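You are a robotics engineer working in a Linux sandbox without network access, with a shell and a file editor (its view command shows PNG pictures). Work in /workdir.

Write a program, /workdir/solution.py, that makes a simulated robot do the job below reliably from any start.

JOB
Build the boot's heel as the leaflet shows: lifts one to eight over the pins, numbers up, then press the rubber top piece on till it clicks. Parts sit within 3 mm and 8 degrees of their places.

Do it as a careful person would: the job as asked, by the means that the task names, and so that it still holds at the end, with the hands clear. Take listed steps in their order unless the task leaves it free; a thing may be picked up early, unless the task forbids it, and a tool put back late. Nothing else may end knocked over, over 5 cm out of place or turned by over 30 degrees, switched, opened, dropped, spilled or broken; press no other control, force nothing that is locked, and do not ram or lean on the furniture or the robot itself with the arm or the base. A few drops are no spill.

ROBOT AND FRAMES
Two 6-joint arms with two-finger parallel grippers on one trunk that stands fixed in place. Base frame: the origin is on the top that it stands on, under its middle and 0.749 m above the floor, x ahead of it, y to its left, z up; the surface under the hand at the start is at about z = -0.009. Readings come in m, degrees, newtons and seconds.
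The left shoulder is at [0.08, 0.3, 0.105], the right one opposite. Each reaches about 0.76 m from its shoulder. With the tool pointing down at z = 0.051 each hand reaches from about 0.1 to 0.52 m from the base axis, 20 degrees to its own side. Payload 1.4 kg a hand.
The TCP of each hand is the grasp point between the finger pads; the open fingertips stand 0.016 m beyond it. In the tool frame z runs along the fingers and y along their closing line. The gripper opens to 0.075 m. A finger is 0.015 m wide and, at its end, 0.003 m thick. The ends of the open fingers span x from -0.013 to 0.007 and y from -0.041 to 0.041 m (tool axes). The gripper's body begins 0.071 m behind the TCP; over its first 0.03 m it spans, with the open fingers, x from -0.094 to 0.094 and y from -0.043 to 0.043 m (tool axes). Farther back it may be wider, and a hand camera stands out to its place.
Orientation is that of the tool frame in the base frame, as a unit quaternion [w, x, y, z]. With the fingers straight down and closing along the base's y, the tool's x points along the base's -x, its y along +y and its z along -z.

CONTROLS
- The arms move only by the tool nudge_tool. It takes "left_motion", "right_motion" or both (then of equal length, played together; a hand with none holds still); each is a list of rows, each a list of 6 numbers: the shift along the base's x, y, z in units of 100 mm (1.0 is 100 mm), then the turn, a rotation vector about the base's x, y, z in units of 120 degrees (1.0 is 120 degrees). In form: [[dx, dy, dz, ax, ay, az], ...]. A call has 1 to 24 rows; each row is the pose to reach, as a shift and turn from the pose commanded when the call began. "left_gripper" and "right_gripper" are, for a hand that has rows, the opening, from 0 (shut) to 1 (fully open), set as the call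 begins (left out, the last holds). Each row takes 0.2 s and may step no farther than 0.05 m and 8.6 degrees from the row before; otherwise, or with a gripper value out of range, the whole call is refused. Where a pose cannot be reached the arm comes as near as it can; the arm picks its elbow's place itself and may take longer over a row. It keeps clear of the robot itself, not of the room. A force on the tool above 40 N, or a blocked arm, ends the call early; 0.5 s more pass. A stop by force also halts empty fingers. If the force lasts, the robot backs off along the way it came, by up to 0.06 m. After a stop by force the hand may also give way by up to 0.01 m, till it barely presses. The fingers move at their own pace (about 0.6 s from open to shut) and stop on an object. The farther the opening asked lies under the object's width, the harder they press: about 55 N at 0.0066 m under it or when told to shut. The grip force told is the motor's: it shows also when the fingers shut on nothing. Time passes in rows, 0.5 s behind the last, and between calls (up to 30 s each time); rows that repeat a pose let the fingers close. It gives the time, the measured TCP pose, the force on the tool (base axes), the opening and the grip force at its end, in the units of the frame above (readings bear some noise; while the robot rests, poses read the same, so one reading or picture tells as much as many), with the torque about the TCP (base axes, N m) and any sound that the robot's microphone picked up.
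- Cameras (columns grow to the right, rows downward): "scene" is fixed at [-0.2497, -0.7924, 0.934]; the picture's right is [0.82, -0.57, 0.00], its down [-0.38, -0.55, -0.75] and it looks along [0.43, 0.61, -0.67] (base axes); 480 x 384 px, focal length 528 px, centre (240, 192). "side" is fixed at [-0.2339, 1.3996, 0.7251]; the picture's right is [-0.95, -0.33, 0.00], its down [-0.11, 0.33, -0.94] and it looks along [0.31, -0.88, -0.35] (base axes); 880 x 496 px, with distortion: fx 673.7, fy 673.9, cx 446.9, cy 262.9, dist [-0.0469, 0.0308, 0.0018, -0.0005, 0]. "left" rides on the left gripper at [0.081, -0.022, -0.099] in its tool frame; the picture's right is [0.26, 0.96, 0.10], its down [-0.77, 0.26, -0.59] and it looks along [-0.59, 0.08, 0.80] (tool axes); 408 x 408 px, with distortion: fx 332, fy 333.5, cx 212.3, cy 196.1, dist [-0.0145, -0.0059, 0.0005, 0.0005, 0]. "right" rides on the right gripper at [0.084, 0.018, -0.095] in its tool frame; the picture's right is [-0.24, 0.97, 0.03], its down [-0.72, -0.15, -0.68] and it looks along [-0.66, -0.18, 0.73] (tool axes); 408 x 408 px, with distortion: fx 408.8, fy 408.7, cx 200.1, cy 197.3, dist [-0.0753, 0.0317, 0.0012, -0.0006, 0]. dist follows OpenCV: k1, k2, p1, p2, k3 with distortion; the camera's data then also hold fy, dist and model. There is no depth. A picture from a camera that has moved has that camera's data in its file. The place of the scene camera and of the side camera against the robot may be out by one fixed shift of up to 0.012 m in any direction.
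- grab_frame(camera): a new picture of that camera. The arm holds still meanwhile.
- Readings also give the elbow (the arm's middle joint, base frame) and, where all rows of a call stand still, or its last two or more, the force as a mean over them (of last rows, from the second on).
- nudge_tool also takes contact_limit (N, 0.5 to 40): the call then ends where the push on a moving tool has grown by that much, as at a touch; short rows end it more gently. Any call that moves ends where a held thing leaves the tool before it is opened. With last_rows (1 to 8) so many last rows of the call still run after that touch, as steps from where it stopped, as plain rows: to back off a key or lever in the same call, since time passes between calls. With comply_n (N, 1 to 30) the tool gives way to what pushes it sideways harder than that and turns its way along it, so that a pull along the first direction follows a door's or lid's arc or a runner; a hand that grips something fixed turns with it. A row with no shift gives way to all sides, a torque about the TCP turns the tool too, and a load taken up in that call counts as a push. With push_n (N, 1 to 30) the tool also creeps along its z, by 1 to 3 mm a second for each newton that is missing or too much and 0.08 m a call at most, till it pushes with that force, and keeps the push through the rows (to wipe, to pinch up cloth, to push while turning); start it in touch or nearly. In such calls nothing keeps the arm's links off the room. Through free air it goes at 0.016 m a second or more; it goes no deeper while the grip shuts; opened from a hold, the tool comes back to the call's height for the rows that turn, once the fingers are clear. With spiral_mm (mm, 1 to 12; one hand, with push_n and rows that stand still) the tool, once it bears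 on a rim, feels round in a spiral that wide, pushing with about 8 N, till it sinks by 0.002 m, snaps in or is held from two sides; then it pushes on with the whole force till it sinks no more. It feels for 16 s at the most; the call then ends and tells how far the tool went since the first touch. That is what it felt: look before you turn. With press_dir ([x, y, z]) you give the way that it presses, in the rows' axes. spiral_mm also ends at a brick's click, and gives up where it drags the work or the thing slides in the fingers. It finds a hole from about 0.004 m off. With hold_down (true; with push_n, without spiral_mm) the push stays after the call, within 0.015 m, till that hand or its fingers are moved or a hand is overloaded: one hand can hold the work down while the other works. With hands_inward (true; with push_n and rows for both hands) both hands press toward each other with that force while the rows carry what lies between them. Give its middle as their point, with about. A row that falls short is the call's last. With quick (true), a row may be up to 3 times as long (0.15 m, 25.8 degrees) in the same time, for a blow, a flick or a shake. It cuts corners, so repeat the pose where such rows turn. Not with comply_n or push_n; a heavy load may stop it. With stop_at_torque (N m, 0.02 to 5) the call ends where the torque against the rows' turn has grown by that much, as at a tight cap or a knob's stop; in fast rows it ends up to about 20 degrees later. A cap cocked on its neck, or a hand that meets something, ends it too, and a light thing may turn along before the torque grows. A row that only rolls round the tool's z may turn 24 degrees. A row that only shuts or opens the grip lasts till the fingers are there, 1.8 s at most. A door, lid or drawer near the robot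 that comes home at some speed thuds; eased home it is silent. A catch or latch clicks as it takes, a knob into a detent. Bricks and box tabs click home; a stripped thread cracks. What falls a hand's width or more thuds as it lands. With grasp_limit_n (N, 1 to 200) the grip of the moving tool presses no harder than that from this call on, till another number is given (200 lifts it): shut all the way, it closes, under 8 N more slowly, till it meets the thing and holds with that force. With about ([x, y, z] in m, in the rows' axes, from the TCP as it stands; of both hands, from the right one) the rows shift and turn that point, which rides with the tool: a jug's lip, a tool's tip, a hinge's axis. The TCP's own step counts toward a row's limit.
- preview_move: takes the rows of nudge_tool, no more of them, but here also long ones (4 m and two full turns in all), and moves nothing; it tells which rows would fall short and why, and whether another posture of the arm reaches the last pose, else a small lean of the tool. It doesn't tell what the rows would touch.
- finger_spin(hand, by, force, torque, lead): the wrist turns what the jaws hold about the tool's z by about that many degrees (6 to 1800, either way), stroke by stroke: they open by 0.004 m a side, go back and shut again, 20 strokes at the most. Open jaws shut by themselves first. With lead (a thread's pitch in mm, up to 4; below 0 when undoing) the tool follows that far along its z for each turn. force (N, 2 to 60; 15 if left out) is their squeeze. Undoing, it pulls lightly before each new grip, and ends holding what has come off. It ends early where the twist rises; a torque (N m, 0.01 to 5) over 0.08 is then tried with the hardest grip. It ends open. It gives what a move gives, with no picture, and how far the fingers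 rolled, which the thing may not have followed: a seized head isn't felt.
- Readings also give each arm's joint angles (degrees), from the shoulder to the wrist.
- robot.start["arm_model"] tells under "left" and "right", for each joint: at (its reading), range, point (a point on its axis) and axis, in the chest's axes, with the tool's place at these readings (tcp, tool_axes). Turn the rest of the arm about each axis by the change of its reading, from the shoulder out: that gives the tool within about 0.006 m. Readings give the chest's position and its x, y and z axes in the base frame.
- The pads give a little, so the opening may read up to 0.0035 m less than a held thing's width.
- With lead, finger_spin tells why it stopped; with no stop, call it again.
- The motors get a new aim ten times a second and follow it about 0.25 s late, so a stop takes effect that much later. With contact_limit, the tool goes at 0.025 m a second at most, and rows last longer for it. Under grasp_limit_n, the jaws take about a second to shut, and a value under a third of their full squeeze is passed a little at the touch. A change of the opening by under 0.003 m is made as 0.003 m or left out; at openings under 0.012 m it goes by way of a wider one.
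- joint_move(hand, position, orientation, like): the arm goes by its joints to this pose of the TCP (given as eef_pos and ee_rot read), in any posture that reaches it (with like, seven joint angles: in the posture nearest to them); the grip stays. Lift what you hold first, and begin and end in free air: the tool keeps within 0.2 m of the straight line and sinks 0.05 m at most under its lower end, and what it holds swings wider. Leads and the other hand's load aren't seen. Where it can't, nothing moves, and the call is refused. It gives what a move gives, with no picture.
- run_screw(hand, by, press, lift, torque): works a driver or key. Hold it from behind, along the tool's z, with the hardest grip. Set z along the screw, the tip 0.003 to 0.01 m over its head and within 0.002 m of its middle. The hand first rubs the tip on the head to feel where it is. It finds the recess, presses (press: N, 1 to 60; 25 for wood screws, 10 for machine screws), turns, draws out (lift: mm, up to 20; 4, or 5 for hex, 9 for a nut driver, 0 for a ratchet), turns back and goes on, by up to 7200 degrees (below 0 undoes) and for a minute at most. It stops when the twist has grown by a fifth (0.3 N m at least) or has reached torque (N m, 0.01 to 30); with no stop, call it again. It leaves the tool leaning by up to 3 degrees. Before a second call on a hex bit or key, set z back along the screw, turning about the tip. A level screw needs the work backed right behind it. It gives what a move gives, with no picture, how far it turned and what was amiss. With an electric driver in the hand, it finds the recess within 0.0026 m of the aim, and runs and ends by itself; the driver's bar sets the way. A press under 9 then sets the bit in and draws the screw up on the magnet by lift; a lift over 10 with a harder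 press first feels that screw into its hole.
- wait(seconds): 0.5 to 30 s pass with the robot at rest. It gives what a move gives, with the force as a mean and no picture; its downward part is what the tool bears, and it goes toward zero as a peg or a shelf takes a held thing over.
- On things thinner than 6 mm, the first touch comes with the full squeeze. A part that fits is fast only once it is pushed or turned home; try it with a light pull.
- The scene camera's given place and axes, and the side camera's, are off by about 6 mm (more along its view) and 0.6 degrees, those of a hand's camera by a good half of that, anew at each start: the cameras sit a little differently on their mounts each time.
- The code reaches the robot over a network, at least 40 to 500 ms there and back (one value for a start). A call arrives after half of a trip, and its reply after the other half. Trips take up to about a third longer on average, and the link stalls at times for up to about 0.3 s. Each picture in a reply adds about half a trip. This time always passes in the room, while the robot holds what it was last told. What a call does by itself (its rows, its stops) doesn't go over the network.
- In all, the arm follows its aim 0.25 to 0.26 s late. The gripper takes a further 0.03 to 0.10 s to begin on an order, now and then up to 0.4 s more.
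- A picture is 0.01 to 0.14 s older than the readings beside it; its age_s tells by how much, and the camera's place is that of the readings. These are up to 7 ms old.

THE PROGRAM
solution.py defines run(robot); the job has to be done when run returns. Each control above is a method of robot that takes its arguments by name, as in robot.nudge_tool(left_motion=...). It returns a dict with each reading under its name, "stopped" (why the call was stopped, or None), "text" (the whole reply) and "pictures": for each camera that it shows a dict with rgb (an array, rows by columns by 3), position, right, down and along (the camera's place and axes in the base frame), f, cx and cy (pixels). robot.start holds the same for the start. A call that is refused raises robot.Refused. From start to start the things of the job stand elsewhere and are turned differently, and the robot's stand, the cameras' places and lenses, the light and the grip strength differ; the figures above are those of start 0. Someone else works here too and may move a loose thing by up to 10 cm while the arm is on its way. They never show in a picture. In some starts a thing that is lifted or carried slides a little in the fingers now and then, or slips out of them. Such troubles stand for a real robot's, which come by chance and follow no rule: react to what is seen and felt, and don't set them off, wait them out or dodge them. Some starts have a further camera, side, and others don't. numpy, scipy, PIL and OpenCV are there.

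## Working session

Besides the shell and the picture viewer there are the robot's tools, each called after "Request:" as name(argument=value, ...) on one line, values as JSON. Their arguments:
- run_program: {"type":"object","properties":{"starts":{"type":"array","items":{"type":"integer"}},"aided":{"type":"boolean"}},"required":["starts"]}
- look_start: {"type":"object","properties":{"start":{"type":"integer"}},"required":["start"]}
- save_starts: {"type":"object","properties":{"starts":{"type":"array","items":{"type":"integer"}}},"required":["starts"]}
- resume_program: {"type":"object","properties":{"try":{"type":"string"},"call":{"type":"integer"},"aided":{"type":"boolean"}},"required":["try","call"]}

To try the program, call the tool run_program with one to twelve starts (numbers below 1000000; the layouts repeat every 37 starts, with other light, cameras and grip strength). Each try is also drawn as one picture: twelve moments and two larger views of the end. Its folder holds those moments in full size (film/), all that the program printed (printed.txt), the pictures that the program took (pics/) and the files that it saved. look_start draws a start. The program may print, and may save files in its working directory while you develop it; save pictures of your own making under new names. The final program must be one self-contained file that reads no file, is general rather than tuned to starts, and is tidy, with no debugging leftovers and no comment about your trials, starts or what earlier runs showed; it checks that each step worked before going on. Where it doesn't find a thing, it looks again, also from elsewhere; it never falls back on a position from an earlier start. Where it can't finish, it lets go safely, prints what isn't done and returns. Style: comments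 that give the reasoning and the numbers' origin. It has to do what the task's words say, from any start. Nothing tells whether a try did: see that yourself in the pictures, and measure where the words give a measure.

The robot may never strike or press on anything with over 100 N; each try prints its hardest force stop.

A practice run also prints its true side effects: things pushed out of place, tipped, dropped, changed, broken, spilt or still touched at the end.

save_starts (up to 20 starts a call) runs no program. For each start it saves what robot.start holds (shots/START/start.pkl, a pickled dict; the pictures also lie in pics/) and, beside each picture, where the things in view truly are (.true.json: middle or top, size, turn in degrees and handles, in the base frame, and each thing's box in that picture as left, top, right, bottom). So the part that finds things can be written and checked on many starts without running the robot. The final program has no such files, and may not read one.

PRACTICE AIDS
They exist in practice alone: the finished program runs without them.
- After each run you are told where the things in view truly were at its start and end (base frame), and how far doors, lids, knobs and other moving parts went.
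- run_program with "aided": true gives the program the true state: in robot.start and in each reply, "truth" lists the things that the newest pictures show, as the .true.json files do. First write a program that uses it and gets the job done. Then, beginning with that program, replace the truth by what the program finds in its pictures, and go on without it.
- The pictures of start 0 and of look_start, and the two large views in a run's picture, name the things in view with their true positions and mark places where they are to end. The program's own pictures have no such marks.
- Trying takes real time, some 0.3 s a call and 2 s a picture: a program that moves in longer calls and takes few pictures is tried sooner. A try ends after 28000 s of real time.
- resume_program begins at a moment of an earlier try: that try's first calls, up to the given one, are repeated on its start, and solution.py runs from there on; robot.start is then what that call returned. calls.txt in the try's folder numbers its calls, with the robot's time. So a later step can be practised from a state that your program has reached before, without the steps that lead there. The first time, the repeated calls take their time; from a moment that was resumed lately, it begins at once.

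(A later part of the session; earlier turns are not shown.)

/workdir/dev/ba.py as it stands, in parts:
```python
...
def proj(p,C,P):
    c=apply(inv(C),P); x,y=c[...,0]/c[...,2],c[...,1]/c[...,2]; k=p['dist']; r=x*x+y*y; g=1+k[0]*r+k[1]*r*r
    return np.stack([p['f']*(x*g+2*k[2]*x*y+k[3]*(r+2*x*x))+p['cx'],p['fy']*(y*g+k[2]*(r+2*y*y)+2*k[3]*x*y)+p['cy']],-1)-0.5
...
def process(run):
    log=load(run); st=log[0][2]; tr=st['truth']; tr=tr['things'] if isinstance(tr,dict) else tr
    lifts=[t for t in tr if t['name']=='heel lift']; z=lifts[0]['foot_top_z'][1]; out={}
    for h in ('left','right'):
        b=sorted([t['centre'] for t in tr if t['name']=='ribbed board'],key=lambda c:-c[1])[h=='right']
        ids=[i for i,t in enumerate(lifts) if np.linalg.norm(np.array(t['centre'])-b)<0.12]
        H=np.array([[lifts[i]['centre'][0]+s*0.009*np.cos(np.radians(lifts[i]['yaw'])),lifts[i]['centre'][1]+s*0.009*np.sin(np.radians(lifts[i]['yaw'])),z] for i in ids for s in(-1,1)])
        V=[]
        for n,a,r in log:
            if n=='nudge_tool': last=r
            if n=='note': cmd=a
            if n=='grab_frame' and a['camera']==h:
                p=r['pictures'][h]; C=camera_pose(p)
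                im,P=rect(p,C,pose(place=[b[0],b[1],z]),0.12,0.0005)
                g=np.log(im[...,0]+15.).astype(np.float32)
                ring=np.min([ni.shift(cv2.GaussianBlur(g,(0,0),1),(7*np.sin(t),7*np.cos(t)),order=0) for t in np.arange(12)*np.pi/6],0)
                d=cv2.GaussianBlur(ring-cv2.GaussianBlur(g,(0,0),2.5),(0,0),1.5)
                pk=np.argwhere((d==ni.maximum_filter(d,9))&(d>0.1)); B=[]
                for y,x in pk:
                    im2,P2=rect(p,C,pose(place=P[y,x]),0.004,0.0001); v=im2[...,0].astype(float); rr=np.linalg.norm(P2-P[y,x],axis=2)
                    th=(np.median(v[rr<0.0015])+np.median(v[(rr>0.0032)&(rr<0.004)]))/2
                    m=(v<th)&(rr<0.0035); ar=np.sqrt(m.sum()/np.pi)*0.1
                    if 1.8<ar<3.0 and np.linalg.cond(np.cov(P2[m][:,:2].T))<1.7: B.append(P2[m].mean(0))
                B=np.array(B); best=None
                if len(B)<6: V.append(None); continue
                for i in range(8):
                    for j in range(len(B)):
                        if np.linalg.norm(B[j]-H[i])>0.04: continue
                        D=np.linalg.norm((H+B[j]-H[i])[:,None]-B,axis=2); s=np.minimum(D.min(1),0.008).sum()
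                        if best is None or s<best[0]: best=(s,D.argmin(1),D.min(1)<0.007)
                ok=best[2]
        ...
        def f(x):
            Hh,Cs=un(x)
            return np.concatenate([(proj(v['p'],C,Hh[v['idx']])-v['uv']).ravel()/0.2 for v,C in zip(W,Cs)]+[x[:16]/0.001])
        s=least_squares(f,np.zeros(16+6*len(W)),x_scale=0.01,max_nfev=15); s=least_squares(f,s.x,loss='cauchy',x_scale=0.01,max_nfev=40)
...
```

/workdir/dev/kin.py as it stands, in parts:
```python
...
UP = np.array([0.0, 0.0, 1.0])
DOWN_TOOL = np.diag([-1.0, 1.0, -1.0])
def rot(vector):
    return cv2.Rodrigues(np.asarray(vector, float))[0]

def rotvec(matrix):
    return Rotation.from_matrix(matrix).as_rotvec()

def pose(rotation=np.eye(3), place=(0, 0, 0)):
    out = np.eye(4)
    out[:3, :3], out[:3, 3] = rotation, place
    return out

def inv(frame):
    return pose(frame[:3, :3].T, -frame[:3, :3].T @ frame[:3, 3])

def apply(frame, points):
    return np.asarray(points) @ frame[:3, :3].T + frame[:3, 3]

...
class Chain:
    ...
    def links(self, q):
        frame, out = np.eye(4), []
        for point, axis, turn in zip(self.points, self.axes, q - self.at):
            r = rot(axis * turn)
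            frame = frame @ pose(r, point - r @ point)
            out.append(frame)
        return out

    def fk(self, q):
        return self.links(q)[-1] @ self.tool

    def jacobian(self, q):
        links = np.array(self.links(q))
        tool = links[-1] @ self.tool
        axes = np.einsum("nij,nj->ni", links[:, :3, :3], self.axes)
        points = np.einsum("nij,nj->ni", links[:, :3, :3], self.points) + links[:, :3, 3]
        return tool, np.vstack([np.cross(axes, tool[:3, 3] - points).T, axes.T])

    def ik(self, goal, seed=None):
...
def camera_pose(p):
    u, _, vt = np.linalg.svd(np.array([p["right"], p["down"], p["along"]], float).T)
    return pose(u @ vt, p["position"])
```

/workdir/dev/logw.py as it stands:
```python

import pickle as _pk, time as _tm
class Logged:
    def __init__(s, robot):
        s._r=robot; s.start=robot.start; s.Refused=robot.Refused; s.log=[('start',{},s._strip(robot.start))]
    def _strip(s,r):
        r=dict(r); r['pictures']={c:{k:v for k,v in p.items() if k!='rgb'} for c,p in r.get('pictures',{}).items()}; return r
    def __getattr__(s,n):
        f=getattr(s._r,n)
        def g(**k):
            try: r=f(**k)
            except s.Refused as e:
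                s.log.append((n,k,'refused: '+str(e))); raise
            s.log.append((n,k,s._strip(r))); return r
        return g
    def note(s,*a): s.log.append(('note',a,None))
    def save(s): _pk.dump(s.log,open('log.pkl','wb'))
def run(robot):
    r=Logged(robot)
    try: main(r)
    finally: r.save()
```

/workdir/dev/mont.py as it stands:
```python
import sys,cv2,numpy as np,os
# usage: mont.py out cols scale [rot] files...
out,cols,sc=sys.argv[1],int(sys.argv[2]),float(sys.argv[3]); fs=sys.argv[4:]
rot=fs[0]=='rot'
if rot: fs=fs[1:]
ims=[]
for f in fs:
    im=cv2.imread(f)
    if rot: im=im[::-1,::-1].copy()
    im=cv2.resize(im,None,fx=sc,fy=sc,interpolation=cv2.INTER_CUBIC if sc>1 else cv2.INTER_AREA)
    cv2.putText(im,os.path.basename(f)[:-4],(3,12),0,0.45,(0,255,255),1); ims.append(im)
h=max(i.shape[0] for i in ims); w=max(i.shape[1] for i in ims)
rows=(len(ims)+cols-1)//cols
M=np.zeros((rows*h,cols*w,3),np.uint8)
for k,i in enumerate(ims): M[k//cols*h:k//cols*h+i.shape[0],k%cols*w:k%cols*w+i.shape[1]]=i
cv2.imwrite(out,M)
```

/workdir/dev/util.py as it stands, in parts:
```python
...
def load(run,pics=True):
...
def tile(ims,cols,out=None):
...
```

View /workdir/pics/a.png

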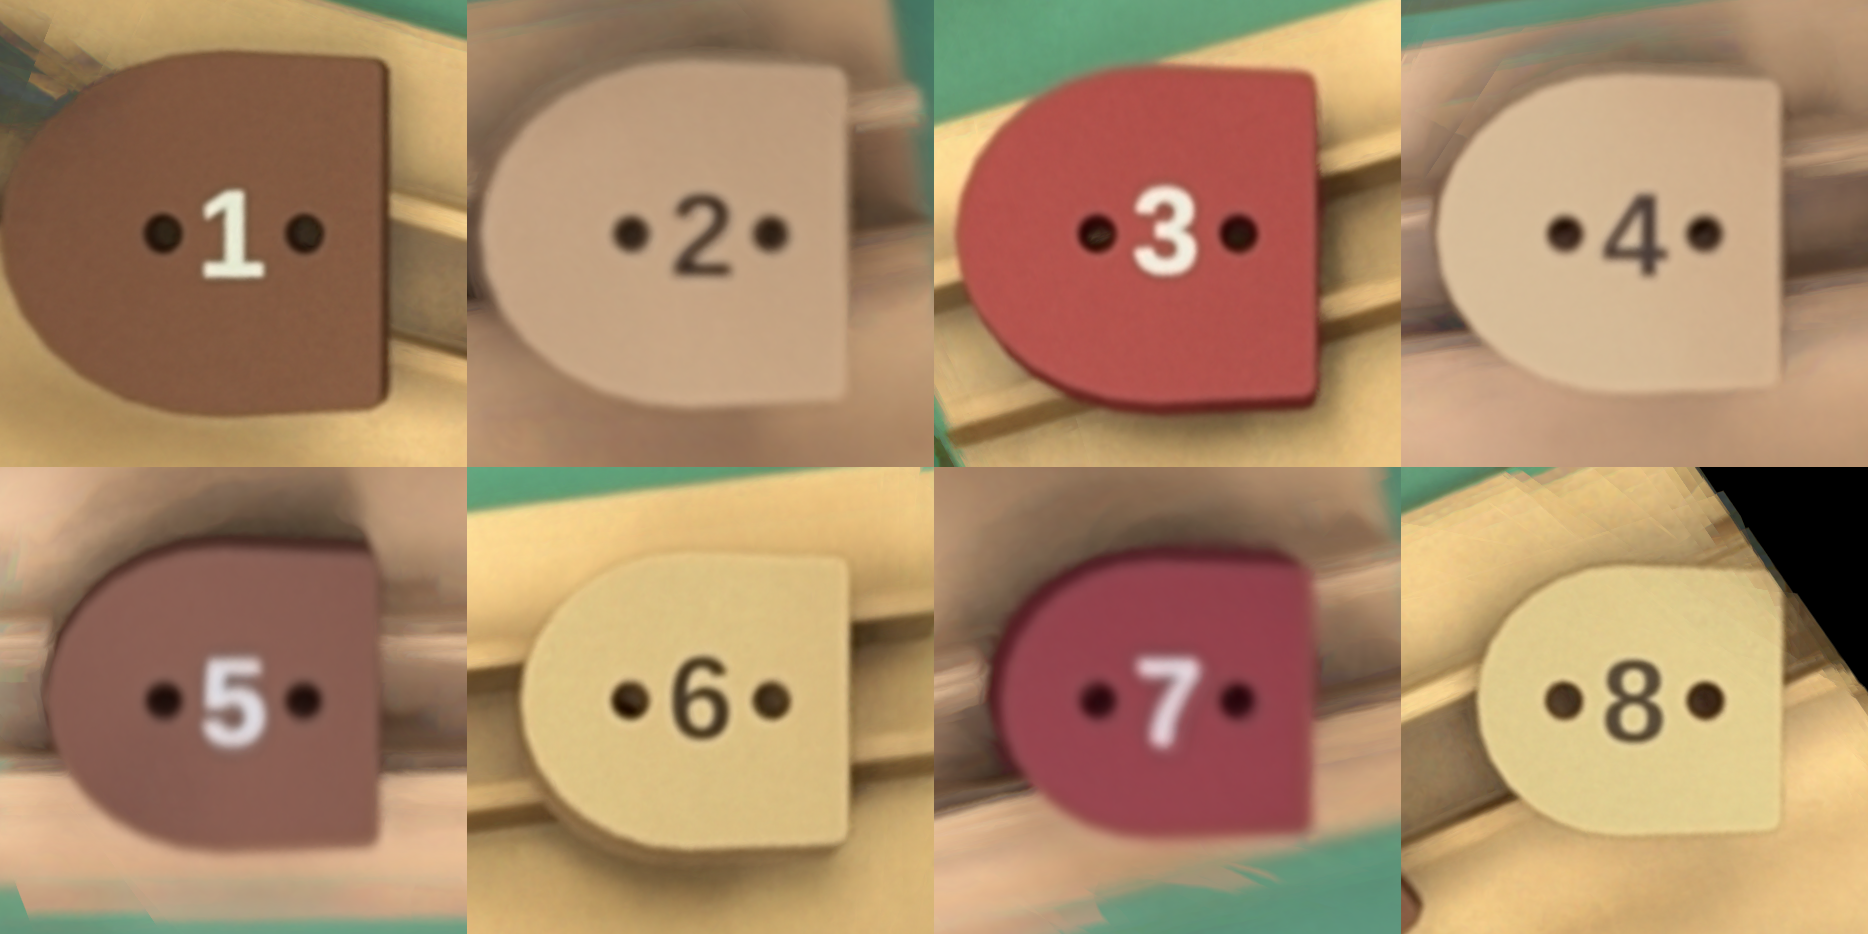

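```bash
cd /workdir/dev; export OMP_NUM_THREADS=1
python3 - <<'E'
import re
s=open('ba.py').read()
s=s.replace("+s*0.009*np","+(s*0.0103+lifts[i]['size'][0]/2-lifts[0]['size'][0]*0.385)*np")
s=s.replace("[x[:16]/0.001])","[(x[:16].reshape(4,2,2).mean(1)/0.0004).ravel()])").replace("1.8<ar<3.0","1.8<ar<3.4")
open('ba.py','w').write(s)
E
python3 ba.py ../runs/005_start{0,2,4}
cat > /tmp/t.py <<'E'
import sys,json; sys.path.insert(0,'/workdir/dev')
from ba import *
S=np.array([[t['size'] for t in json.load(open(f'/workdir/shots/{s}/pics/000_scene.true.json'))['things'] if t['name'] in('heel lift','rubber top piece')] for s in range(37)])*1000
print(S.mean(0).T); k=S[:,:,:2].sum((1,2))/S[:,:,:2].sum((1,2)).mean(); print('scale',k.round(3)[[0,2,4]]*100,k.min(),k.max())
D=pickle.load(open('/tmp/ba.pkl','rb'))
for ri,(r,o) in enumerate(D.items()):
    for h,d in o.items():
        ch=Chain(d['st'],h); X=inv(ch.tool)@camera_pose(d['st']['pictures'][h]); W=[v for v in d['V'] if v and v['res']<0.3 and len(v['idx'])>=7]
        print(r,h,len(W),'fk-read',np.abs([ch.fk(v['q'])[:3,3]-v['T'][:3,3] for v in W]).max()*1000,'cam-read',np.abs([(v['T']@X)[:3,3]-v['C'][:3,3] for v in W]).max(0)*1000)
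        for v in W:
            v['q2']=ch.ik(v['C']@inv(X),v['q']); T,J=ch.jacobian(v['q2'])
            L=ch.links(v['q2']); pts=[apply(l,p) for l,p in zip(L,ch.points)]; com=apply(T,[0,0,-0.12]); ax=J[3:].T
            ms=[(1.2,pts[2],1),(1.0,pts[3],2),(0.4,pts[4],3),(0.9,com,5)]
            v['tau']=np.array([sum(m*9.8*np.cross(p-pts[j],-UP)@ax[j] for m,p,l in ms if l>=j) for j in range(6)])
        for name,use in (('off',0),('sag',1),('back',2),('gain',3)):
            def f(x,raw=False):
                out=[]
                for v in W:
                    dq=x[:6]+(use>=1)*x[12:18]*v['tau']/[1,5,5,1,1,1]+(use>=2)*x[18:24]*np.clip(np.degrees(v['q2']-v['cmd'][3])/0.4,-1,1)+(use>=3)*x[24:30]*(v['q2']-ch.at)
                    C=ch.fk(v['q2']+np.radians(dq))@X@pose(rot(np.radians(x[6:9])),x[9:12]/1000); C[:3,3]+=x[30:33]/1000
                    P=d['H'].mean(0); e=apply(C,apply(inv(v['Ct']),P))-P
                    out.append(np.r_[e*1000,np.degrees(rotvec(C[:3,:3]@v['Ct'][:3,:3].T))])
                out=np.array(out)
                return out if raw else np.r_[(out/[.4,.4,.4,.15,.15,.15]).ravel(),x/np.r_[[2]*6,[.4]*3,[4]*3,[1]*18,[3]*3]]
            s=least_squares(f,np.zeros(33)); x=s.x
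            print('  ',name,'rms',f(x,1).std(0),*(['off',x[:6],'cam',x[6:12],'base',x[30:]] if use==0 else ['off',x[:6],'sag',x[13:17]] if use==1 else [x[18:24]] if use==2 else [x[24:30]]))
E
python3 /tmp/t.py
```

```text
../runs/005_start0 left 37 med res px 0.034303222356264484 spacing [20.82 20.81 20.84 20.81] L1 [0.056, 0.054, 0.006]
../runs/005_start0 right 37 med res px 0.030548214641129334 spacing [20.83 20.84 20.81 20.83] L1 [0.056, 0.054, 0.006]
../runs/005_start2 left 38 med res px 0.03416192266309537 spacing [20.33 20.31 20.33 20.32] L1 [0.055, 0.053, 0.006]
../runs/005_start2 right 14 med res px 0.024642978743521837 spacing [20.5  20.41 20.35 20.42] L1 [0.055, 0.053, 0.006]
../runs/005_start4 left 37 med res px 0.03811743486541275 spacing [21.69 21.69 21.69 21.69] L1 [0.059, 0.056, 0.006]
../runs/005_start4 right 28 med res px 0.03121139760274616 spacing [21.55 21.51 21.53 21.55] L1 [0.059, 0.056, 0.006]
[[57.22 55.68 53.97 52.32 50.76 49.08 47.43 45.81 44.22]
 [54.97 52.95 50.89 48.84 46.78 44.73 42.73 40.7  38.7 ]
 [ 6.    6.    6.    6.    6.    6.    6.    6.    8.73]]
scale [ 98.3  96.3 102.4] 0.9603731756881582 1.03784100006158
../runs/005_start0 left 36 fk-read 0.6613846941396773 cam-read [0.59 0.61 0.3 ]
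   off rms [0.58 0.68 0.6  0.26 0.17 0.15] off [-1.48 -0.5  -0.1   1.3  -2.83 -0.12] cam [ 0.16  0.11  0.09 -0.58 -3.19  0.13] base [ 4.19  0.68 -1.91]
   sag rms [0.51 0.7  0.57 0.25 0.17 0.14] off [-1.46 -0.83 -0.9   1.05 -2.83 -0.09] sag [ 0.21  1.02  0.03 -0.08]
   back rms [0.48 0.62 0.54 0.23 0.16 0.12] [ 0.12  0.02 -0.    0.06 -0.01  0.08]
   gain rms [0.43 0.52 0.46 0.14 0.15 0.11] [-0.18  0.01 -0.38 -0.62  1.05  0.03]
../runs/005_start0 right 35 fk-read 0.5063722063205767 cam-read [0.68 0.57 0.35]
   off rms [0.57 0.64 0.38 0.27 0.19 0.17] off [-0.19 -0.81 -0.99  1.56  0.03  0.61] cam [-0.03 -0.22 -0.19  0.15 -5.11 -1.91] base [ 1.98  0.22 -4.97]
   sag rms [0.54 0.67 0.34 0.22 0.15 0.18] off [-0.26 -0.24 -0.25  1.16  0.18  0.55] sag [-0.37 -0.39  0.25 -0.71]
   back rms [0.44 0.54 0.37 0.2  0.14 0.12] [ 0.19  0.01 -0.05  0.03  0.05  0.13]
   gain rms [0.28 0.45 0.32 0.1  0.11 0.12] [-0.04  0.04  0.5   0.2   1.32 -0.02]
../runs/005_start2 left 32 fk-read 0.7549619975770472 cam-read [0.53 0.72 0.76]
   off rms [0.84 0.69 0.62 0.21 0.2  0.2 ] off [-0.87 -0.97 -0.64  2.07  0.62 -3.01] cam [ 0.21 -0.07  0.09  0.08 -0.04 -1.37] base [  4.49  -7.32 -11.14]
   sag rms [0.66 0.74 0.57 0.23 0.14 0.17] off [-0.67 -0.7   0.05  0.84  0.61 -2.76] sag [-0.02  0.21  0.66  0.44]
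   back rms [0.6  0.49 0.52 0.22 0.13 0.12] [ 0.18  0.07  0.08  0.08 -0.04  0.04]
   gain rms [0.52 0.41 0.47 0.18 0.11 0.12] [ 0.18  0.37 -0.85 -0.62  0.99  0.03]
../runs/005_start2 right 6 fk-read 0.3173444351575738 cam-read [0.44 0.31 0.18]
   off rms [0.35 0.54 0.3  0.22 0.2  0.07] off [-0.14 -0.63  0.82 -2.59 -0.67  4.23] cam [ 0.57 -0.23  0.09 -1.18  3.16 -1.25] base [-8.26 -3.75 -0.98]
   sag rms [0.34 0.51 0.26 0.2  0.21 0.06] off [-0.07 -0.74  1.14 -2.68 -0.18  4.19] sag [ 0.01  0.02  0.24 -1.04]
   back rms [0.4  0.25 0.22 0.13 0.12 0.08] [ 0.01  0.13 -0.03  0.17 -0.09  0.05]
   gain rms [0.37 0.21 0.19 0.1  0.13 0.07] [ 0.02  0.29  0.34 -0.11  0.59  0.24]
../runs/005_start4 left 35 fk-read 0.6519807633150188 cam-read [0.5  0.55 0.39]
   off rms [0.78 0.71 0.51 0.12 0.21 0.19] off [-1.04 -0.77 -0.61  3.3   0.52 -2.26] cam [-0.12 -0.1   0.04 -0.13  3.64 -5.58] base [  8.93  -6.83 -10.96]
   sag rms [0.53 0.69 0.43 0.17 0.18 0.16] off [-0.86 -0.4  -0.17  2.13  0.47 -2.03] sag [-0.06  0.25  0.87  0.88]
   back rms [0.49 0.46 0.35 0.15 0.15 0.1 ] [ 0.21  0.09  0.04  0.07 -0.01  0.05]
   gain rms [0.47 0.39 0.35 0.13 0.14 0.09] [0.02 0.46 0.12 0.05 0.6  0.04]
../runs/005_start4 right 20 fk-read 0.6934725309892809 cam-read [0.32 0.42 0.45]
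   off rms [0.21 0.6  0.21 0.06 0.08 0.15] off [ 0.33 -1.23  0.87 -2.16  0.45 -1.69] cam [ 0.09 -0.1  -0.17  0.57  4.03  8.32] base [-7.06  1.09  0.72]
   sag rms [0.22 0.6  0.2  0.07 0.07 0.14] off [ 0.34 -1.65  1.02 -2.22  0.48 -1.65] sag [ 0.27  0.13  0.1  -0.01]
   back rms [0.18 0.41 0.19 0.07 0.07 0.06] [0.2  0.02 0.   0.02 0.06 0.02]
   gain rms [0.17 0.41 0.16 0.07 0.07 0.06] [ 0.07  0.35 -0.31 -0.19  0.28 -0.03]
```

```bash
cd /workdir/dev; export OMP_NUM_THREADS=1
cat > /tmp/t.py <<'E'
import sys,json; sys.path.insert(0,'/workdir/dev')
from ba import *
st=pickle.load(open('/workdir/shots/0/start.pkl','rb')); ch=Chain(st,'left'); X=inv(ch.tool)@camera_pose(st['pictures']['left'])
Cs=[];ps=[]
for n in('012','015'):
    p=json.load(open(f'/workdir/runs/004_start0/pics/{n}_left.json')); q=ch.ik(camera_pose(p)@inv(X))
    C=ch.fk(q+np.radians([-1.48,-0.5,-0.1,1.3,-2.83,-0.12]))@X@pose(rot(np.radians([.16,.11,.09])),np.array([-.58,-3.19,.13])/1000); C[:3,3]+=np.array([4.19,.68,-1.91])/1000
    Cs.append(C); ps.append(p)
for o in ([(343,278),(221,467)],[(320,356),(198,568)],[(371,268),(274,474)],[(343,345),(249,573)]):
    uv=407.5-np.array(o)/1.5
    s=least_squares(lambda P:np.concatenate([proj(p,C,P)-u for p,C,u in zip(ps,Cs,uv)]),[.3,.05,.15]); print(s.x*1000,s.fun)
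for z in (0.015,0.06,0.11,0.14,0.17,0.2):
    o=[]
    for r in np.arange(0.1,0.71,0.05):
        ok=[t for t in range(-60,90,3) if ch.ik(pose(rot([0,-np.radians(t),0])@DOWN_TOOL,[0.06+r,0.3,z])) is not None]
        o.append('%.2f:%s'%(r,(ok[0],ok[-1]) if ok else None))
    print(z,*o)
ims=[]
for s in (0,5,12,19):
    st=pickle.load(open(f'/workdir/shots/{s}/start.pkl','rb'))
    for h in('left','right'): ims.append(255*(st['pictures'][h]['rgb']/255)**0.6)
tile([cv2.resize(i[110:],None,fx=2,fy=2) for i in ims[2:6]],2,'/workdir/pics/a.png')
E
python3 /tmp/t.py
```

```text
[315.86  40.49 170.29] [ 0.84  3.45  0.55 -2.53]
[313.86  40.59 121.51] [ 0.55  1.62  0.26 -1.12]
[310.13  21.95 172.53] [ 0.82  3.45  0.52 -2.43]
[310.6   19.99 120.83] [ 0.73  2.17  0.33 -1.46]
0.015 0.10:(-60, 39) 0.15:(-60, 48) 0.20:(-48, 54) 0.25:(-36, 57) 0.30:(-27, 66) 0.35:(-21, 78) 0.40:(-12, 81) 0.45:(-3, 84) 0.50:(9, 87) 0.55:(21, 87) 0.60:(33, 87) 0.65:(42, 87) 0.70:(57, 87)
0.06 0.10:(-57, 42) 0.15:(-45, 54) 0.20:(-36, 66) 0.25:(-27, 66) 0.30:(-21, 72) 0.35:(-15, 84) 0.40:(-6, 87) 0.45:(3, 87) 0.50:(12, 87) 0.55:(24, 87) 0.60:(36, 87) 0.65:(45, 87) 0.70:(60, 87)
0.11 0.10:(-24, 51) 0.15:(-24, 60) 0.20:(-21, 72) 0.25:(-15, 81) 0.30:(-12, 84) 0.35:(-6, 87) 0.40:(0, 87) 0.45:(9, 87) 0.50:(18, 87) 0.55:(30, 87) 0.60:(39, 87) 0.65:(51, 87) 0.70:(63, 87)
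0.14 0.10:(-3, 57) 0.15:(-12, 66) 0.20:(-12, 75) 0.25:(-9, 87) 0.30:(-6, 87) 0.35:(0, 87) 0.40:(6, 87) 0.45:(12, 87) 0.50:(21, 87) 0.55:(33, 87) 0.60:(42, 87) 0.65:(54, 87) 0.70:(66, 87)
0.17 0.10:(12, 63) 0.15:(0, 69) 0.20:(0, 81) 0.25:(0, 87) 0.30:(3, 87) 0.35:(6, 87) 0.40:(12, 87) 0.45:(18, 87) 0.50:(27, 87) 0.55:(36, 87) 0.60:(45, 87) 0.65:(57, 87) 0.70:(69, 87)
0.2 0.10:(24, 66) 0.15:(12, 72) 0.20:(9, 84) 0.25:(6, 87) 0.30:(9, 87) 0.35:(12, 87) 0.40:(15, 87) 0.45:(21, 87) 0.50:(30, 87) 0.55:(39, 87) 0.60:(51, 87) 0.65:(60, 87) 0.70:(72, 87)
```

View /workdir/pics/a.png

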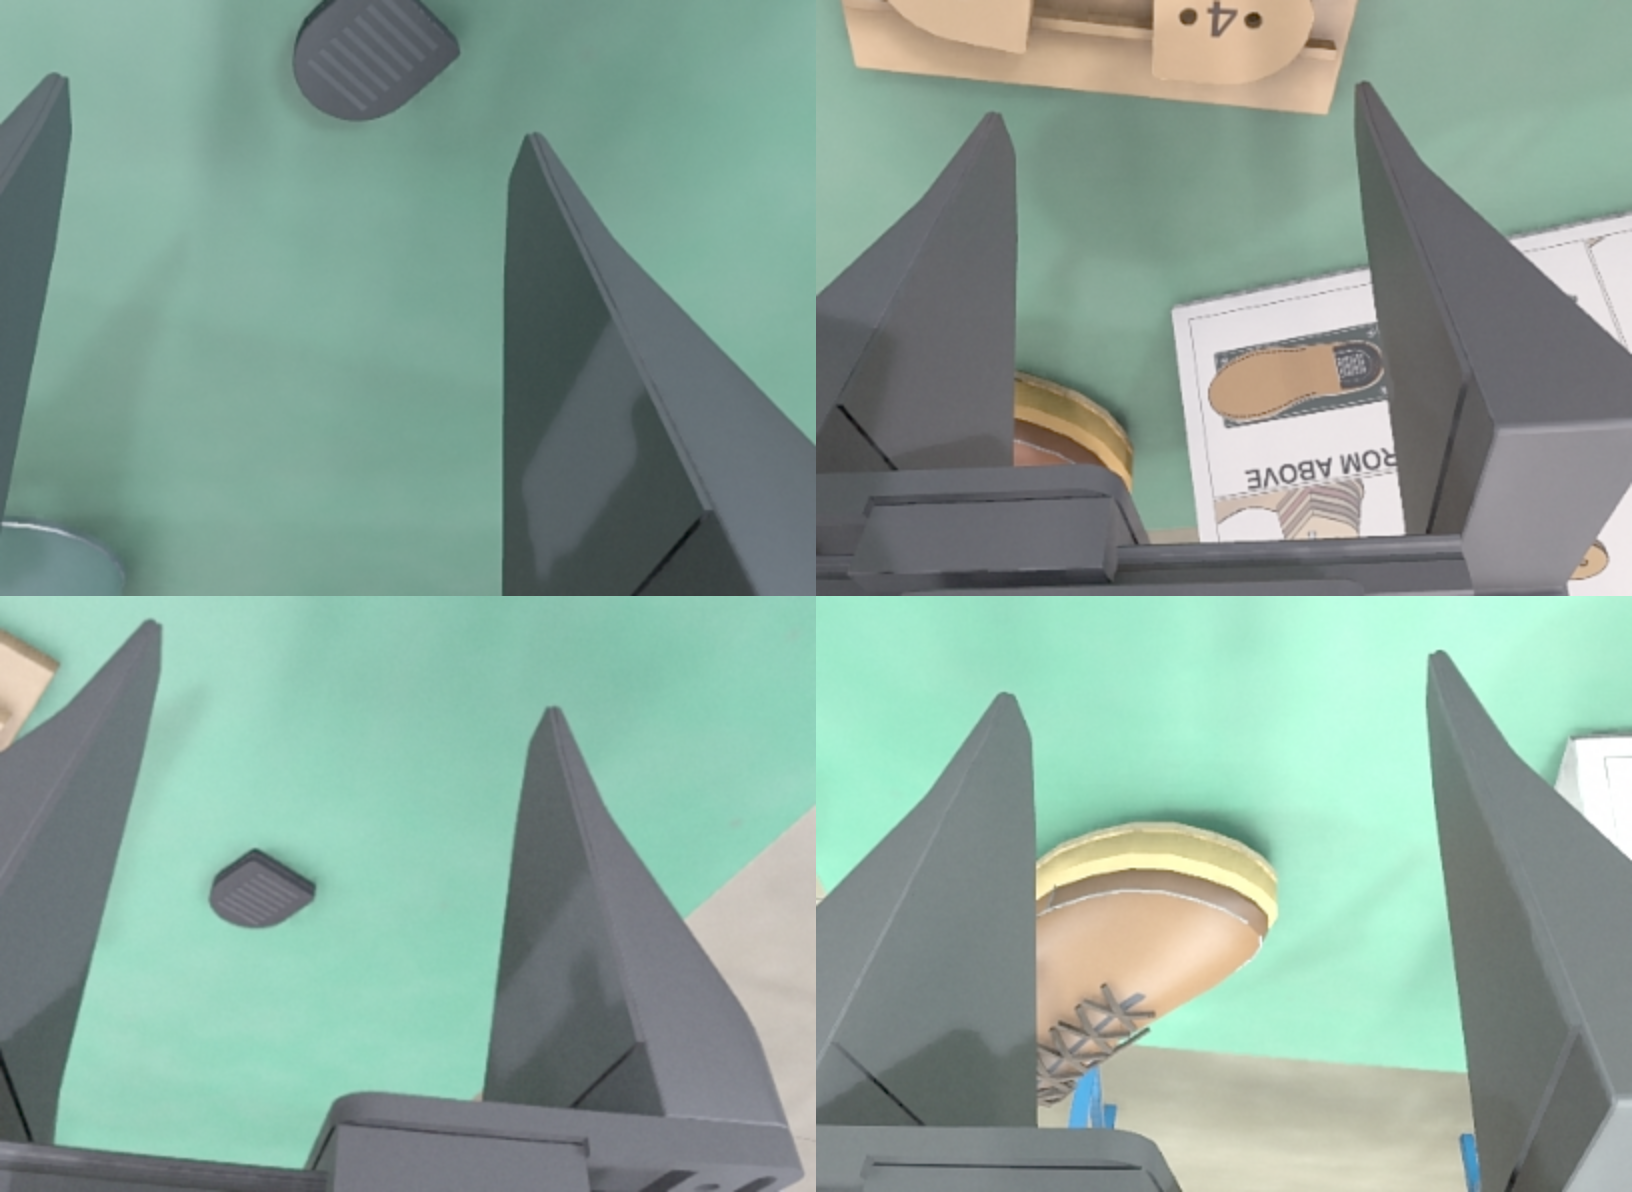

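Request:
save_starts(starts=[37,74,51,88,44,65,63,58])

```text
shots/37: start.pkl, pics/000_scene.true.json, pics/000_right.true.json, pics/000_left.true.json, pics/000_side.true.json
shots/74: start.pkl, pics/000_scene.true.json, pics/000_right.true.json, pics/000_left.true.json, pics/000_side.true.json
shots/51: start.pkl, pics/000_scene.true.json, pics/000_right.true.json, pics/000_left.true.json, pics/000_side.true.json
shots/88: start.pkl, pics/000_scene.true.json, pics/000_right.true.json, pics/000_left.true.json, pics/000_side.true.json
shots/44: start.pkl, pics/000_scene.true.json, pics/000_right.true.json, pics/000_left.true.json, pics/000_side.true.json
shots/65: start.pkl, pics/000_scene.true.json, pics/000_right.true.json, pics/000_left.true.json, pics/000_side.true.json
shots/63: start.pkl, pics/000_scene.true.json, pics/000_right.true.json, pics/000_left.true.json, pics/000_side.true.json
shots/58: start.pkl, pics/000_scene.true.json, pics/000_right.true.json, pics/000_left.true.json, pics/000_side.true.json
```

```bash
cd /workdir; cat > /tmp/t.py <<'E'
import json,pickle,numpy as np
def dist(p,t):
    a=np.radians(t['yaw']); d=np.array(p[:2])-t['centre'][:2]; l=np.abs([d@[np.cos(a),np.sin(a)],d@[-np.sin(a),np.cos(a)]])-np.array(t['size'][:2])/2
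    return np.linalg.norm(np.maximum(l,0))
for s in list(range(37))+[37,74,51,88,44,65,63,58]:
    T=json.load(open(f'shots/{s}/pics/000_scene.true.json'))['things']; st=pickle.load(open(f'shots/{s}/start.pkl','rb'))
    o=[]
    for n in('heel leaflet','sneaker','sealed cement tin'):
        t=[t for t in T if t['name']==n]
        o.append('%s %s'%(n[-3:],'%d/%d'%tuple(1000*min(dist(p['centre'],t[0]) for p in T if p['name']==m) for m in('heel lift','rubber top piece')) if t else '-'))
    e=[(h,st[h+'_eef_pos'],st[h+'_joint angles']) for h in('left','right') if abs(st[h+'_eef_pos'][0]-0.398)>0.01 or abs(abs(st[h+'_eef_pos'][1])-0.294)>0.01 or st[h+'_eef_pos'][2]>0.14]
    print(s,*o,e or '', [(t['centre'][:2],t['yaw'],t['size'][0]) for t in T if t['name'] in('rubber top piece','sneaker')]+[(T[0]['centre'][:2],T[0]['yaw'])] if s in(0,14,37,74,51,88) else '')
E
python3 /tmp/t.py; python3 dev/mont.py pics/a.png 2 1 shots/{14,7,28,26}/pics/000_side.png
```

```text
0 let 79/393 ker 236/657 tin 312/562  [([0.153, 0.173], 57.0, 0.043), ([0.55, -0.458], 57.0, 0.248), ([0.218, -0.31], 93.0)]
1 let 136/416 ker 241/762 tin 191/469  
2 let 144/382 ker 215/863 tin 253/336  
3 let 72/322 ker 273/813 tin 228/312  
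4 let 160/251 ker 208/739 tin 329/236  
5 let 146/271 ker 224/696 tin 414/288  
6 let 167/387 ker 320/607 tin 208/459  
7 let 65/420 ker 233/967 tin - [('left', [0.1906, 0.6307, 0.1171], [-62.1, 21.9, 0.0, 80.1, 77.1, 90.1, -61.9]), ('right', [0.3057, -0.2947, 0.1252], [0.6, 4.5, 0.0, 100.0, 76.3, 89.3, 0.8])] 
8 let 206/231 ker 298/736 tin 344/265  
9 let 284/429 ker 339/874 tin 408/428  
10 let 149/121 ker 348/690 tin 251/165  
11 let - ker 162/837 tin - [('left', [0.1624, 0.5418, 0.1384], [-58.9, 1.8, 0.0, 99.6, 78.0, 89.9, -58.6])] 
12 let 185/362 ker 308/910 tin - [('left', [0.1898, 0.6302, 0.1141], [-62.1, 21.8, 0.0, 81.0, 76.4, 90.4, -61.7])] 
13 let 78/374 ker 183/775 tin 135/456  
14 let 168/477 ker - tin 311/656 [('left', [0.2915, 0.3747, 0.1235], [-15.6, 3.4, 0.0, 101.5, 75.6, 89.4, -15.0])] [([0.016, -0.171], 171.0, 0.042), ([0.41, -0.395], 174.0)]
15 let 116/350 ker 160/755 tin 309/311  
16 let 98/227 ker 308/797 tin 350/299  
17 let 98/418 ker 202/699 tin 213/476  
18 let 138/370 ker - tin 249/539 [('left', [0.3053, 0.2946, 0.1271], [0.7, 4.2, 0.0, 99.9, 76.4, 89.3, 0.6])] 
19 let 100/388 ker 450/850 tin 177/452  
20 let 215/137 ker 173/392 tin 305/328  
21 let - ker 219/825 tin - [('left', [0.188, 0.6306, 0.109], [-62.1, 21.8, 0.0, 82.3, 75.2, 91.0, -61.6])] 
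22 let 180/421 ker 128/764 tin 209/427  
23 let 82/113 ker 290/680 tin 350/227  
24 let 172/84 ker 165/330 tin 248/296  
25 let 161/95 ker 243/487 tin 317/229  
26 let - ker - tin 303/378 [('right', [0.1944, -0.5306, 0.1286], [-52.0, 3.4, 0.0, 100.2, 75.5, 90.6, -51.8])] 
27 let 139/315 ker 366/889 tin 406/464  
28 let 116/77 ker - tin 267/370 [('right', [0.3015, -0.2957, 0.1271], [0.5, 4.5, 0.0, 99.8, 77.5, 89.5, 0.8])] 
29 let 108/325 ker 314/821 tin 183/325  
30 let 194/356 ker 185/789 tin 311/304  
31 let 101/402 ker 378/717 tin 240/515  
32 let 67/322 ker 271/672 tin 327/633  
33 let 106/396 ker 262/849 tin 198/449  
34 let 135/63 ker 229/604 tin 341/255  
35 let 209/162 ker 271/545 tin 379/273  
36 let 264/301 ker 296/796 tin 402/310  
37 let 79/393 ker 236/657 tin 312/562  [([0.153, 0.173], 57.0, 0.043), ([0.55, -0.458], 57.0, 0.248), ([0.218, -0.31], 93.0)]
74 let 79/393 ker 236/657 tin 312/562  [([0.153, 0.173], 57.0, 0.043), ([0.55, -0.458], 57.0, 0.248), ([0.218, -0.31], 93.0)]
51 let 168/477 ker - tin 311/656 [('left', [0.2914, 0.3748, 0.1235], [-15.6, 3.4, 0.0, 101.5, 75.6, 89.4, -15.0])] [([0.016, -0.171], 171.0, 0.042), ([0.41, -0.395], 174.0)]
88 let 168/477 ker - tin 311/656 [('left', [0.2925, 0.3768, 0.1242], [-15.3, 3.4, 0.0, 101.4, 75.5, 90.4, -15.1])] [([0.016, -0.171], 171.0, 0.042), ([0.41, -0.395], 174.0)]
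44 let 65/420 ker 233/967 tin - [('left', [0.1906, 0.6307, 0.1171], [-62.1, 21.9, 0.0, 80.1, 77.1, 90.1, -61.9]), ('right', [0.3055, -0.295, 0.1253], [0.6, 4.5, 0.0, 100.0, 76.3, 89.3, 0.8])] 
65 let 116/77 ker - tin 267/370 [('right', [0.3015, -0.2958, 0.1275], [0.5, 4.5, 0.0, 99.7, 77.6, 89.5, 0.7])] 
63 let - ker - tin 303/378 [('right', [0.1939, -0.5309, 0.1287], [-52.0, 3.5, 0.0, 100.2, 75.6, 90.7, -51.8])] 
58 let - ker 219/825 tin - [('left', [0.1902, 0.6301, 0.1104], [-62.1, 21.8, 0.0, 81.8, 75.6, 90.3, -61.7])] 
```

View /workdir/pics/a.png

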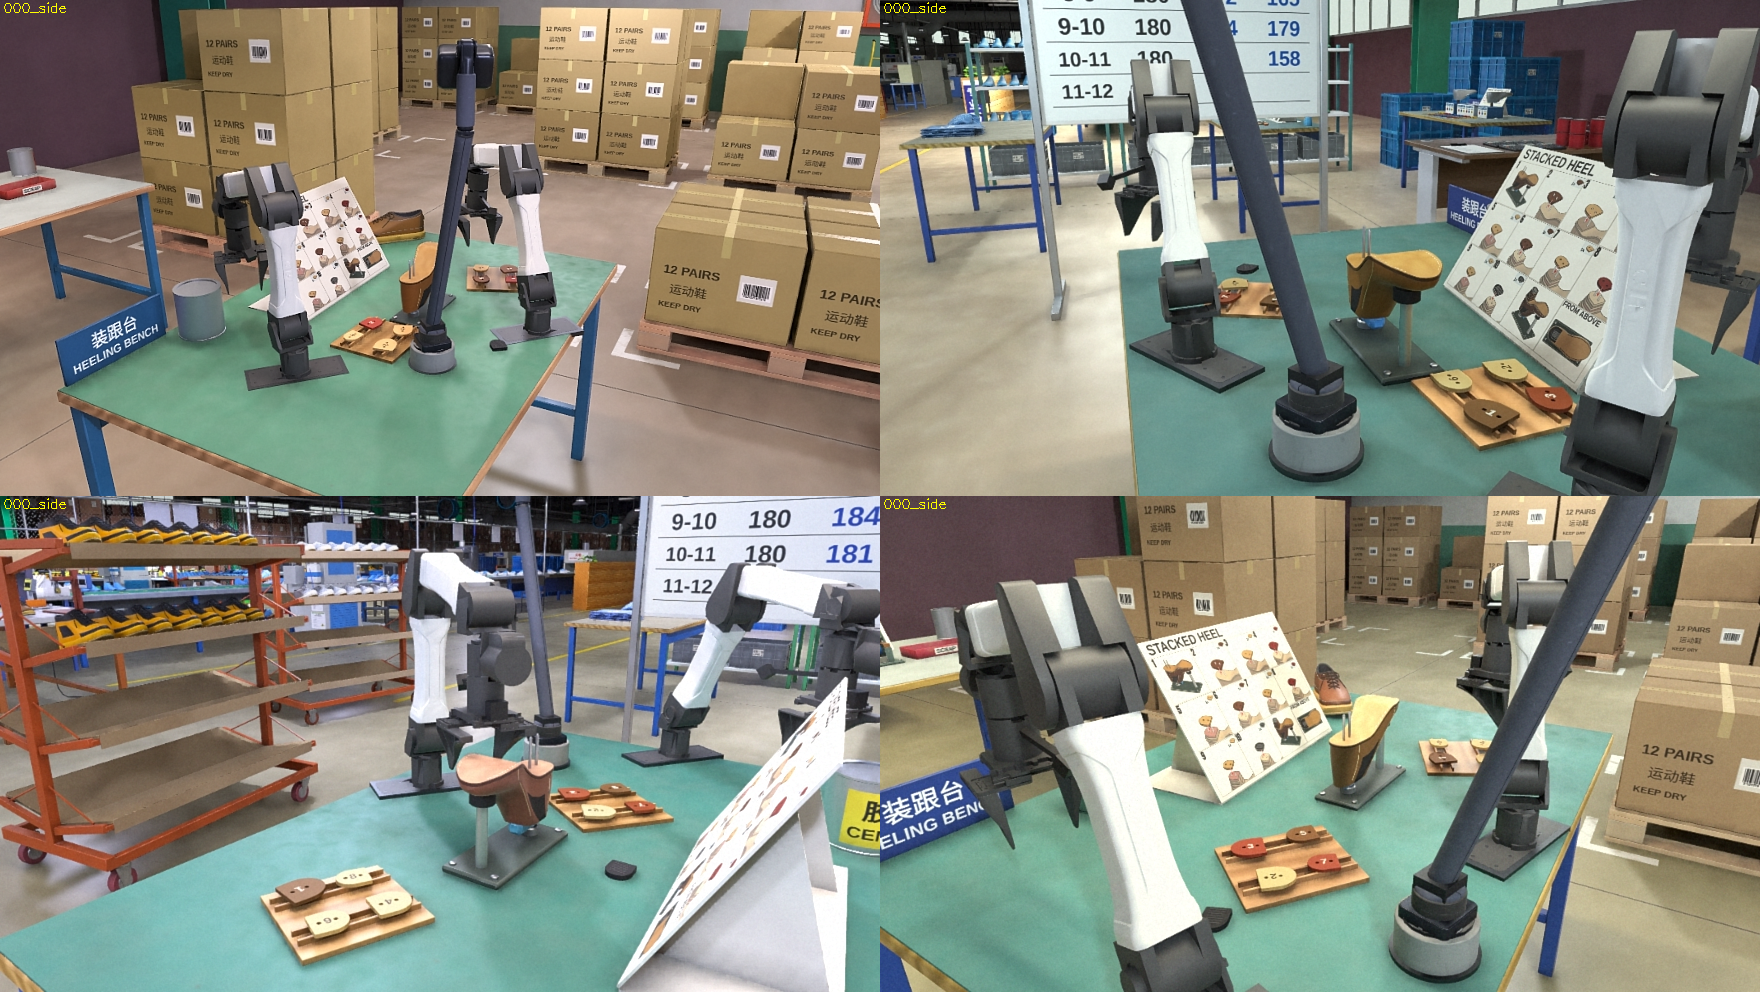

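```bash
cd /workdir; cat > dev/e2.py <<'E'
def main(robot):
    st=robot.start
    A={}
    for h in('left','right'):
        ch=Chain(st,h); A[h]=dict(ch=ch,q=ch.at.copy(),cmd=ch.tool.copy())
    def send(h,Q):
        a=A[h]; P=[a['ch'].fk(q) for q in Q]
        for i in range(0,len(P),24):
            cmd=a['cmd']
            rows=[list(np.r_[(p[:3,3]-cmd[:3,3])*10,rotvec(p[:3,:3]@cmd[:3,:3].T)/np.radians(120)]) for p in P[i:i+24]]
            r=robot.nudge_tool(**{h+'_motion':rows}); a['cmd']=P[i:i+24][-1]
            if r['stopped']: print(r['stopped'])
        a['q']=Q[-1]; robot.note('cmd',h,a['cmd'],a['q'])
    def go(h,q2):
        q=A[h]['q']; n=int(np.abs(q2-q).sum()/0.14)+1
        send(h,[q+(q2-q)*(i+1)/n for i in range(n)]+[q2])
    def post(h,az,side):
        m=1 if h=='left' else -1
        return np.radians([az,-25,92,85,90+side*38,side*112])
    for h in A:
        ch=A[h]['ch']; T=ch.tool.copy(); T[2,3]+=0.12; T[:3,:3]=rot(-ch.axes[1]*0.4)@T[:3,:3]
        go(h,ch.ik(T)); go(h,post(h,-50,1))
    for h in A:
        for az in range(-50,113,27): go(h,post(h,az,1)); robot.grab_frame(camera=h)
        for az in range(85,-78,-27): go(h,post(h,az,-1)); robot.grab_frame(camera=h)
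    robot.grab_frame(camera='scene'); robot.grab_frame(camera='side')
    if abs(st['pictures']['scene']['position'][0]+0.24)<0.02:
        h='left'; q0=np.radians([-50,15,60,75,100,30]); go(h,q0); robot.note('stairs')
        for d in list(np.arange(1,25))+list(np.arange(23,-10,-1)): send(h,[q0+np.radians(0.1*d)*np.array([1,1,-1,1,1,1])])
        robot.note('dither')
        for k in range(6):
            go(h,q0+np.random.randn(6)*0.05)
            send(h,[q0+np.radians(1.2*(1-i/23))*(-1)**i*np.array([0.7,1,-1,1,1,1]) for i in range(24)])
E
python3 - <<'E'
import sys; sys.path.insert(0,'/workdir/dev')
from kin import *; from util import *
st=pickle.load(open(f'/workdir/shots/0/start.pkl','rb'))
for h in('left','right'):
    ch=Chain(st,h); X=inv(ch.tool)@camera_pose(st['pictures'][h])
    for a,b in((1,1),(1,-1),(-1,1),(-1,-1)):
        T=ch.fk(np.radians([0,-25,92,85,90+a*38,b*112])); C=T@X; print(h,a,b,T[:3,3],C[:3,3],C[:3,2],-C[:3,1])
E
```

```text
left 1 1 [0.29 0.37 0.3 ] [0.32 0.26 0.36] [-0.11  0.9  -0.42] [ 0.86 -0.12 -0.49]
left 1 -1 [0.27 0.43 0.34] [0.22 0.44 0.46] [ 0.33  0.04 -0.94] [0.02 1.   0.05]
left -1 1 [0.27 0.17 0.34] [0.26 0.17 0.47] [ 0.19 -0.09 -0.98] [ 0.51 -0.84  0.18]
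left -1 -1 [0.29 0.23 0.3 ] [0.29 0.36 0.33] [ 0.   -0.95 -0.32] [ 0.49  0.28 -0.83]
right 1 1 [ 0.29 -0.37  0.3 ] [ 0.32 -0.25  0.35] [-0.25 -0.88 -0.41] [ 0.79  0.06 -0.61]
right 1 -1 [ 0.27 -0.43  0.34] [ 0.22 -0.44  0.46] [ 0.4   0.08 -0.91] [ 0.16 -0.99 -0.02]
right -1 1 [ 0.27 -0.17  0.34] [ 0.26 -0.17  0.47] [ 0.06  0.03 -1.  ] [0.44 0.9  0.05]
right -1 -1 [ 0.29 -0.23  0.3 ] [ 0.3  -0.36  0.33] [ 0.01  0.98 -0.18] [ 0.57 -0.15 -0.8 ]
```

```bash
cd /workdir; sed -i 's/90+side\*38/90-side*38/; s/range(-50,113,27)/range(-70,93,27)/; s/post(h,-50,1)/post(h,-70,1)/; s/range(85,-78,-27)/range(115,-50,-27)/' dev/e2.py; cat dev/kin.py dev/e2.py dev/logw.py > solution.py
```

```text
(no output)
```

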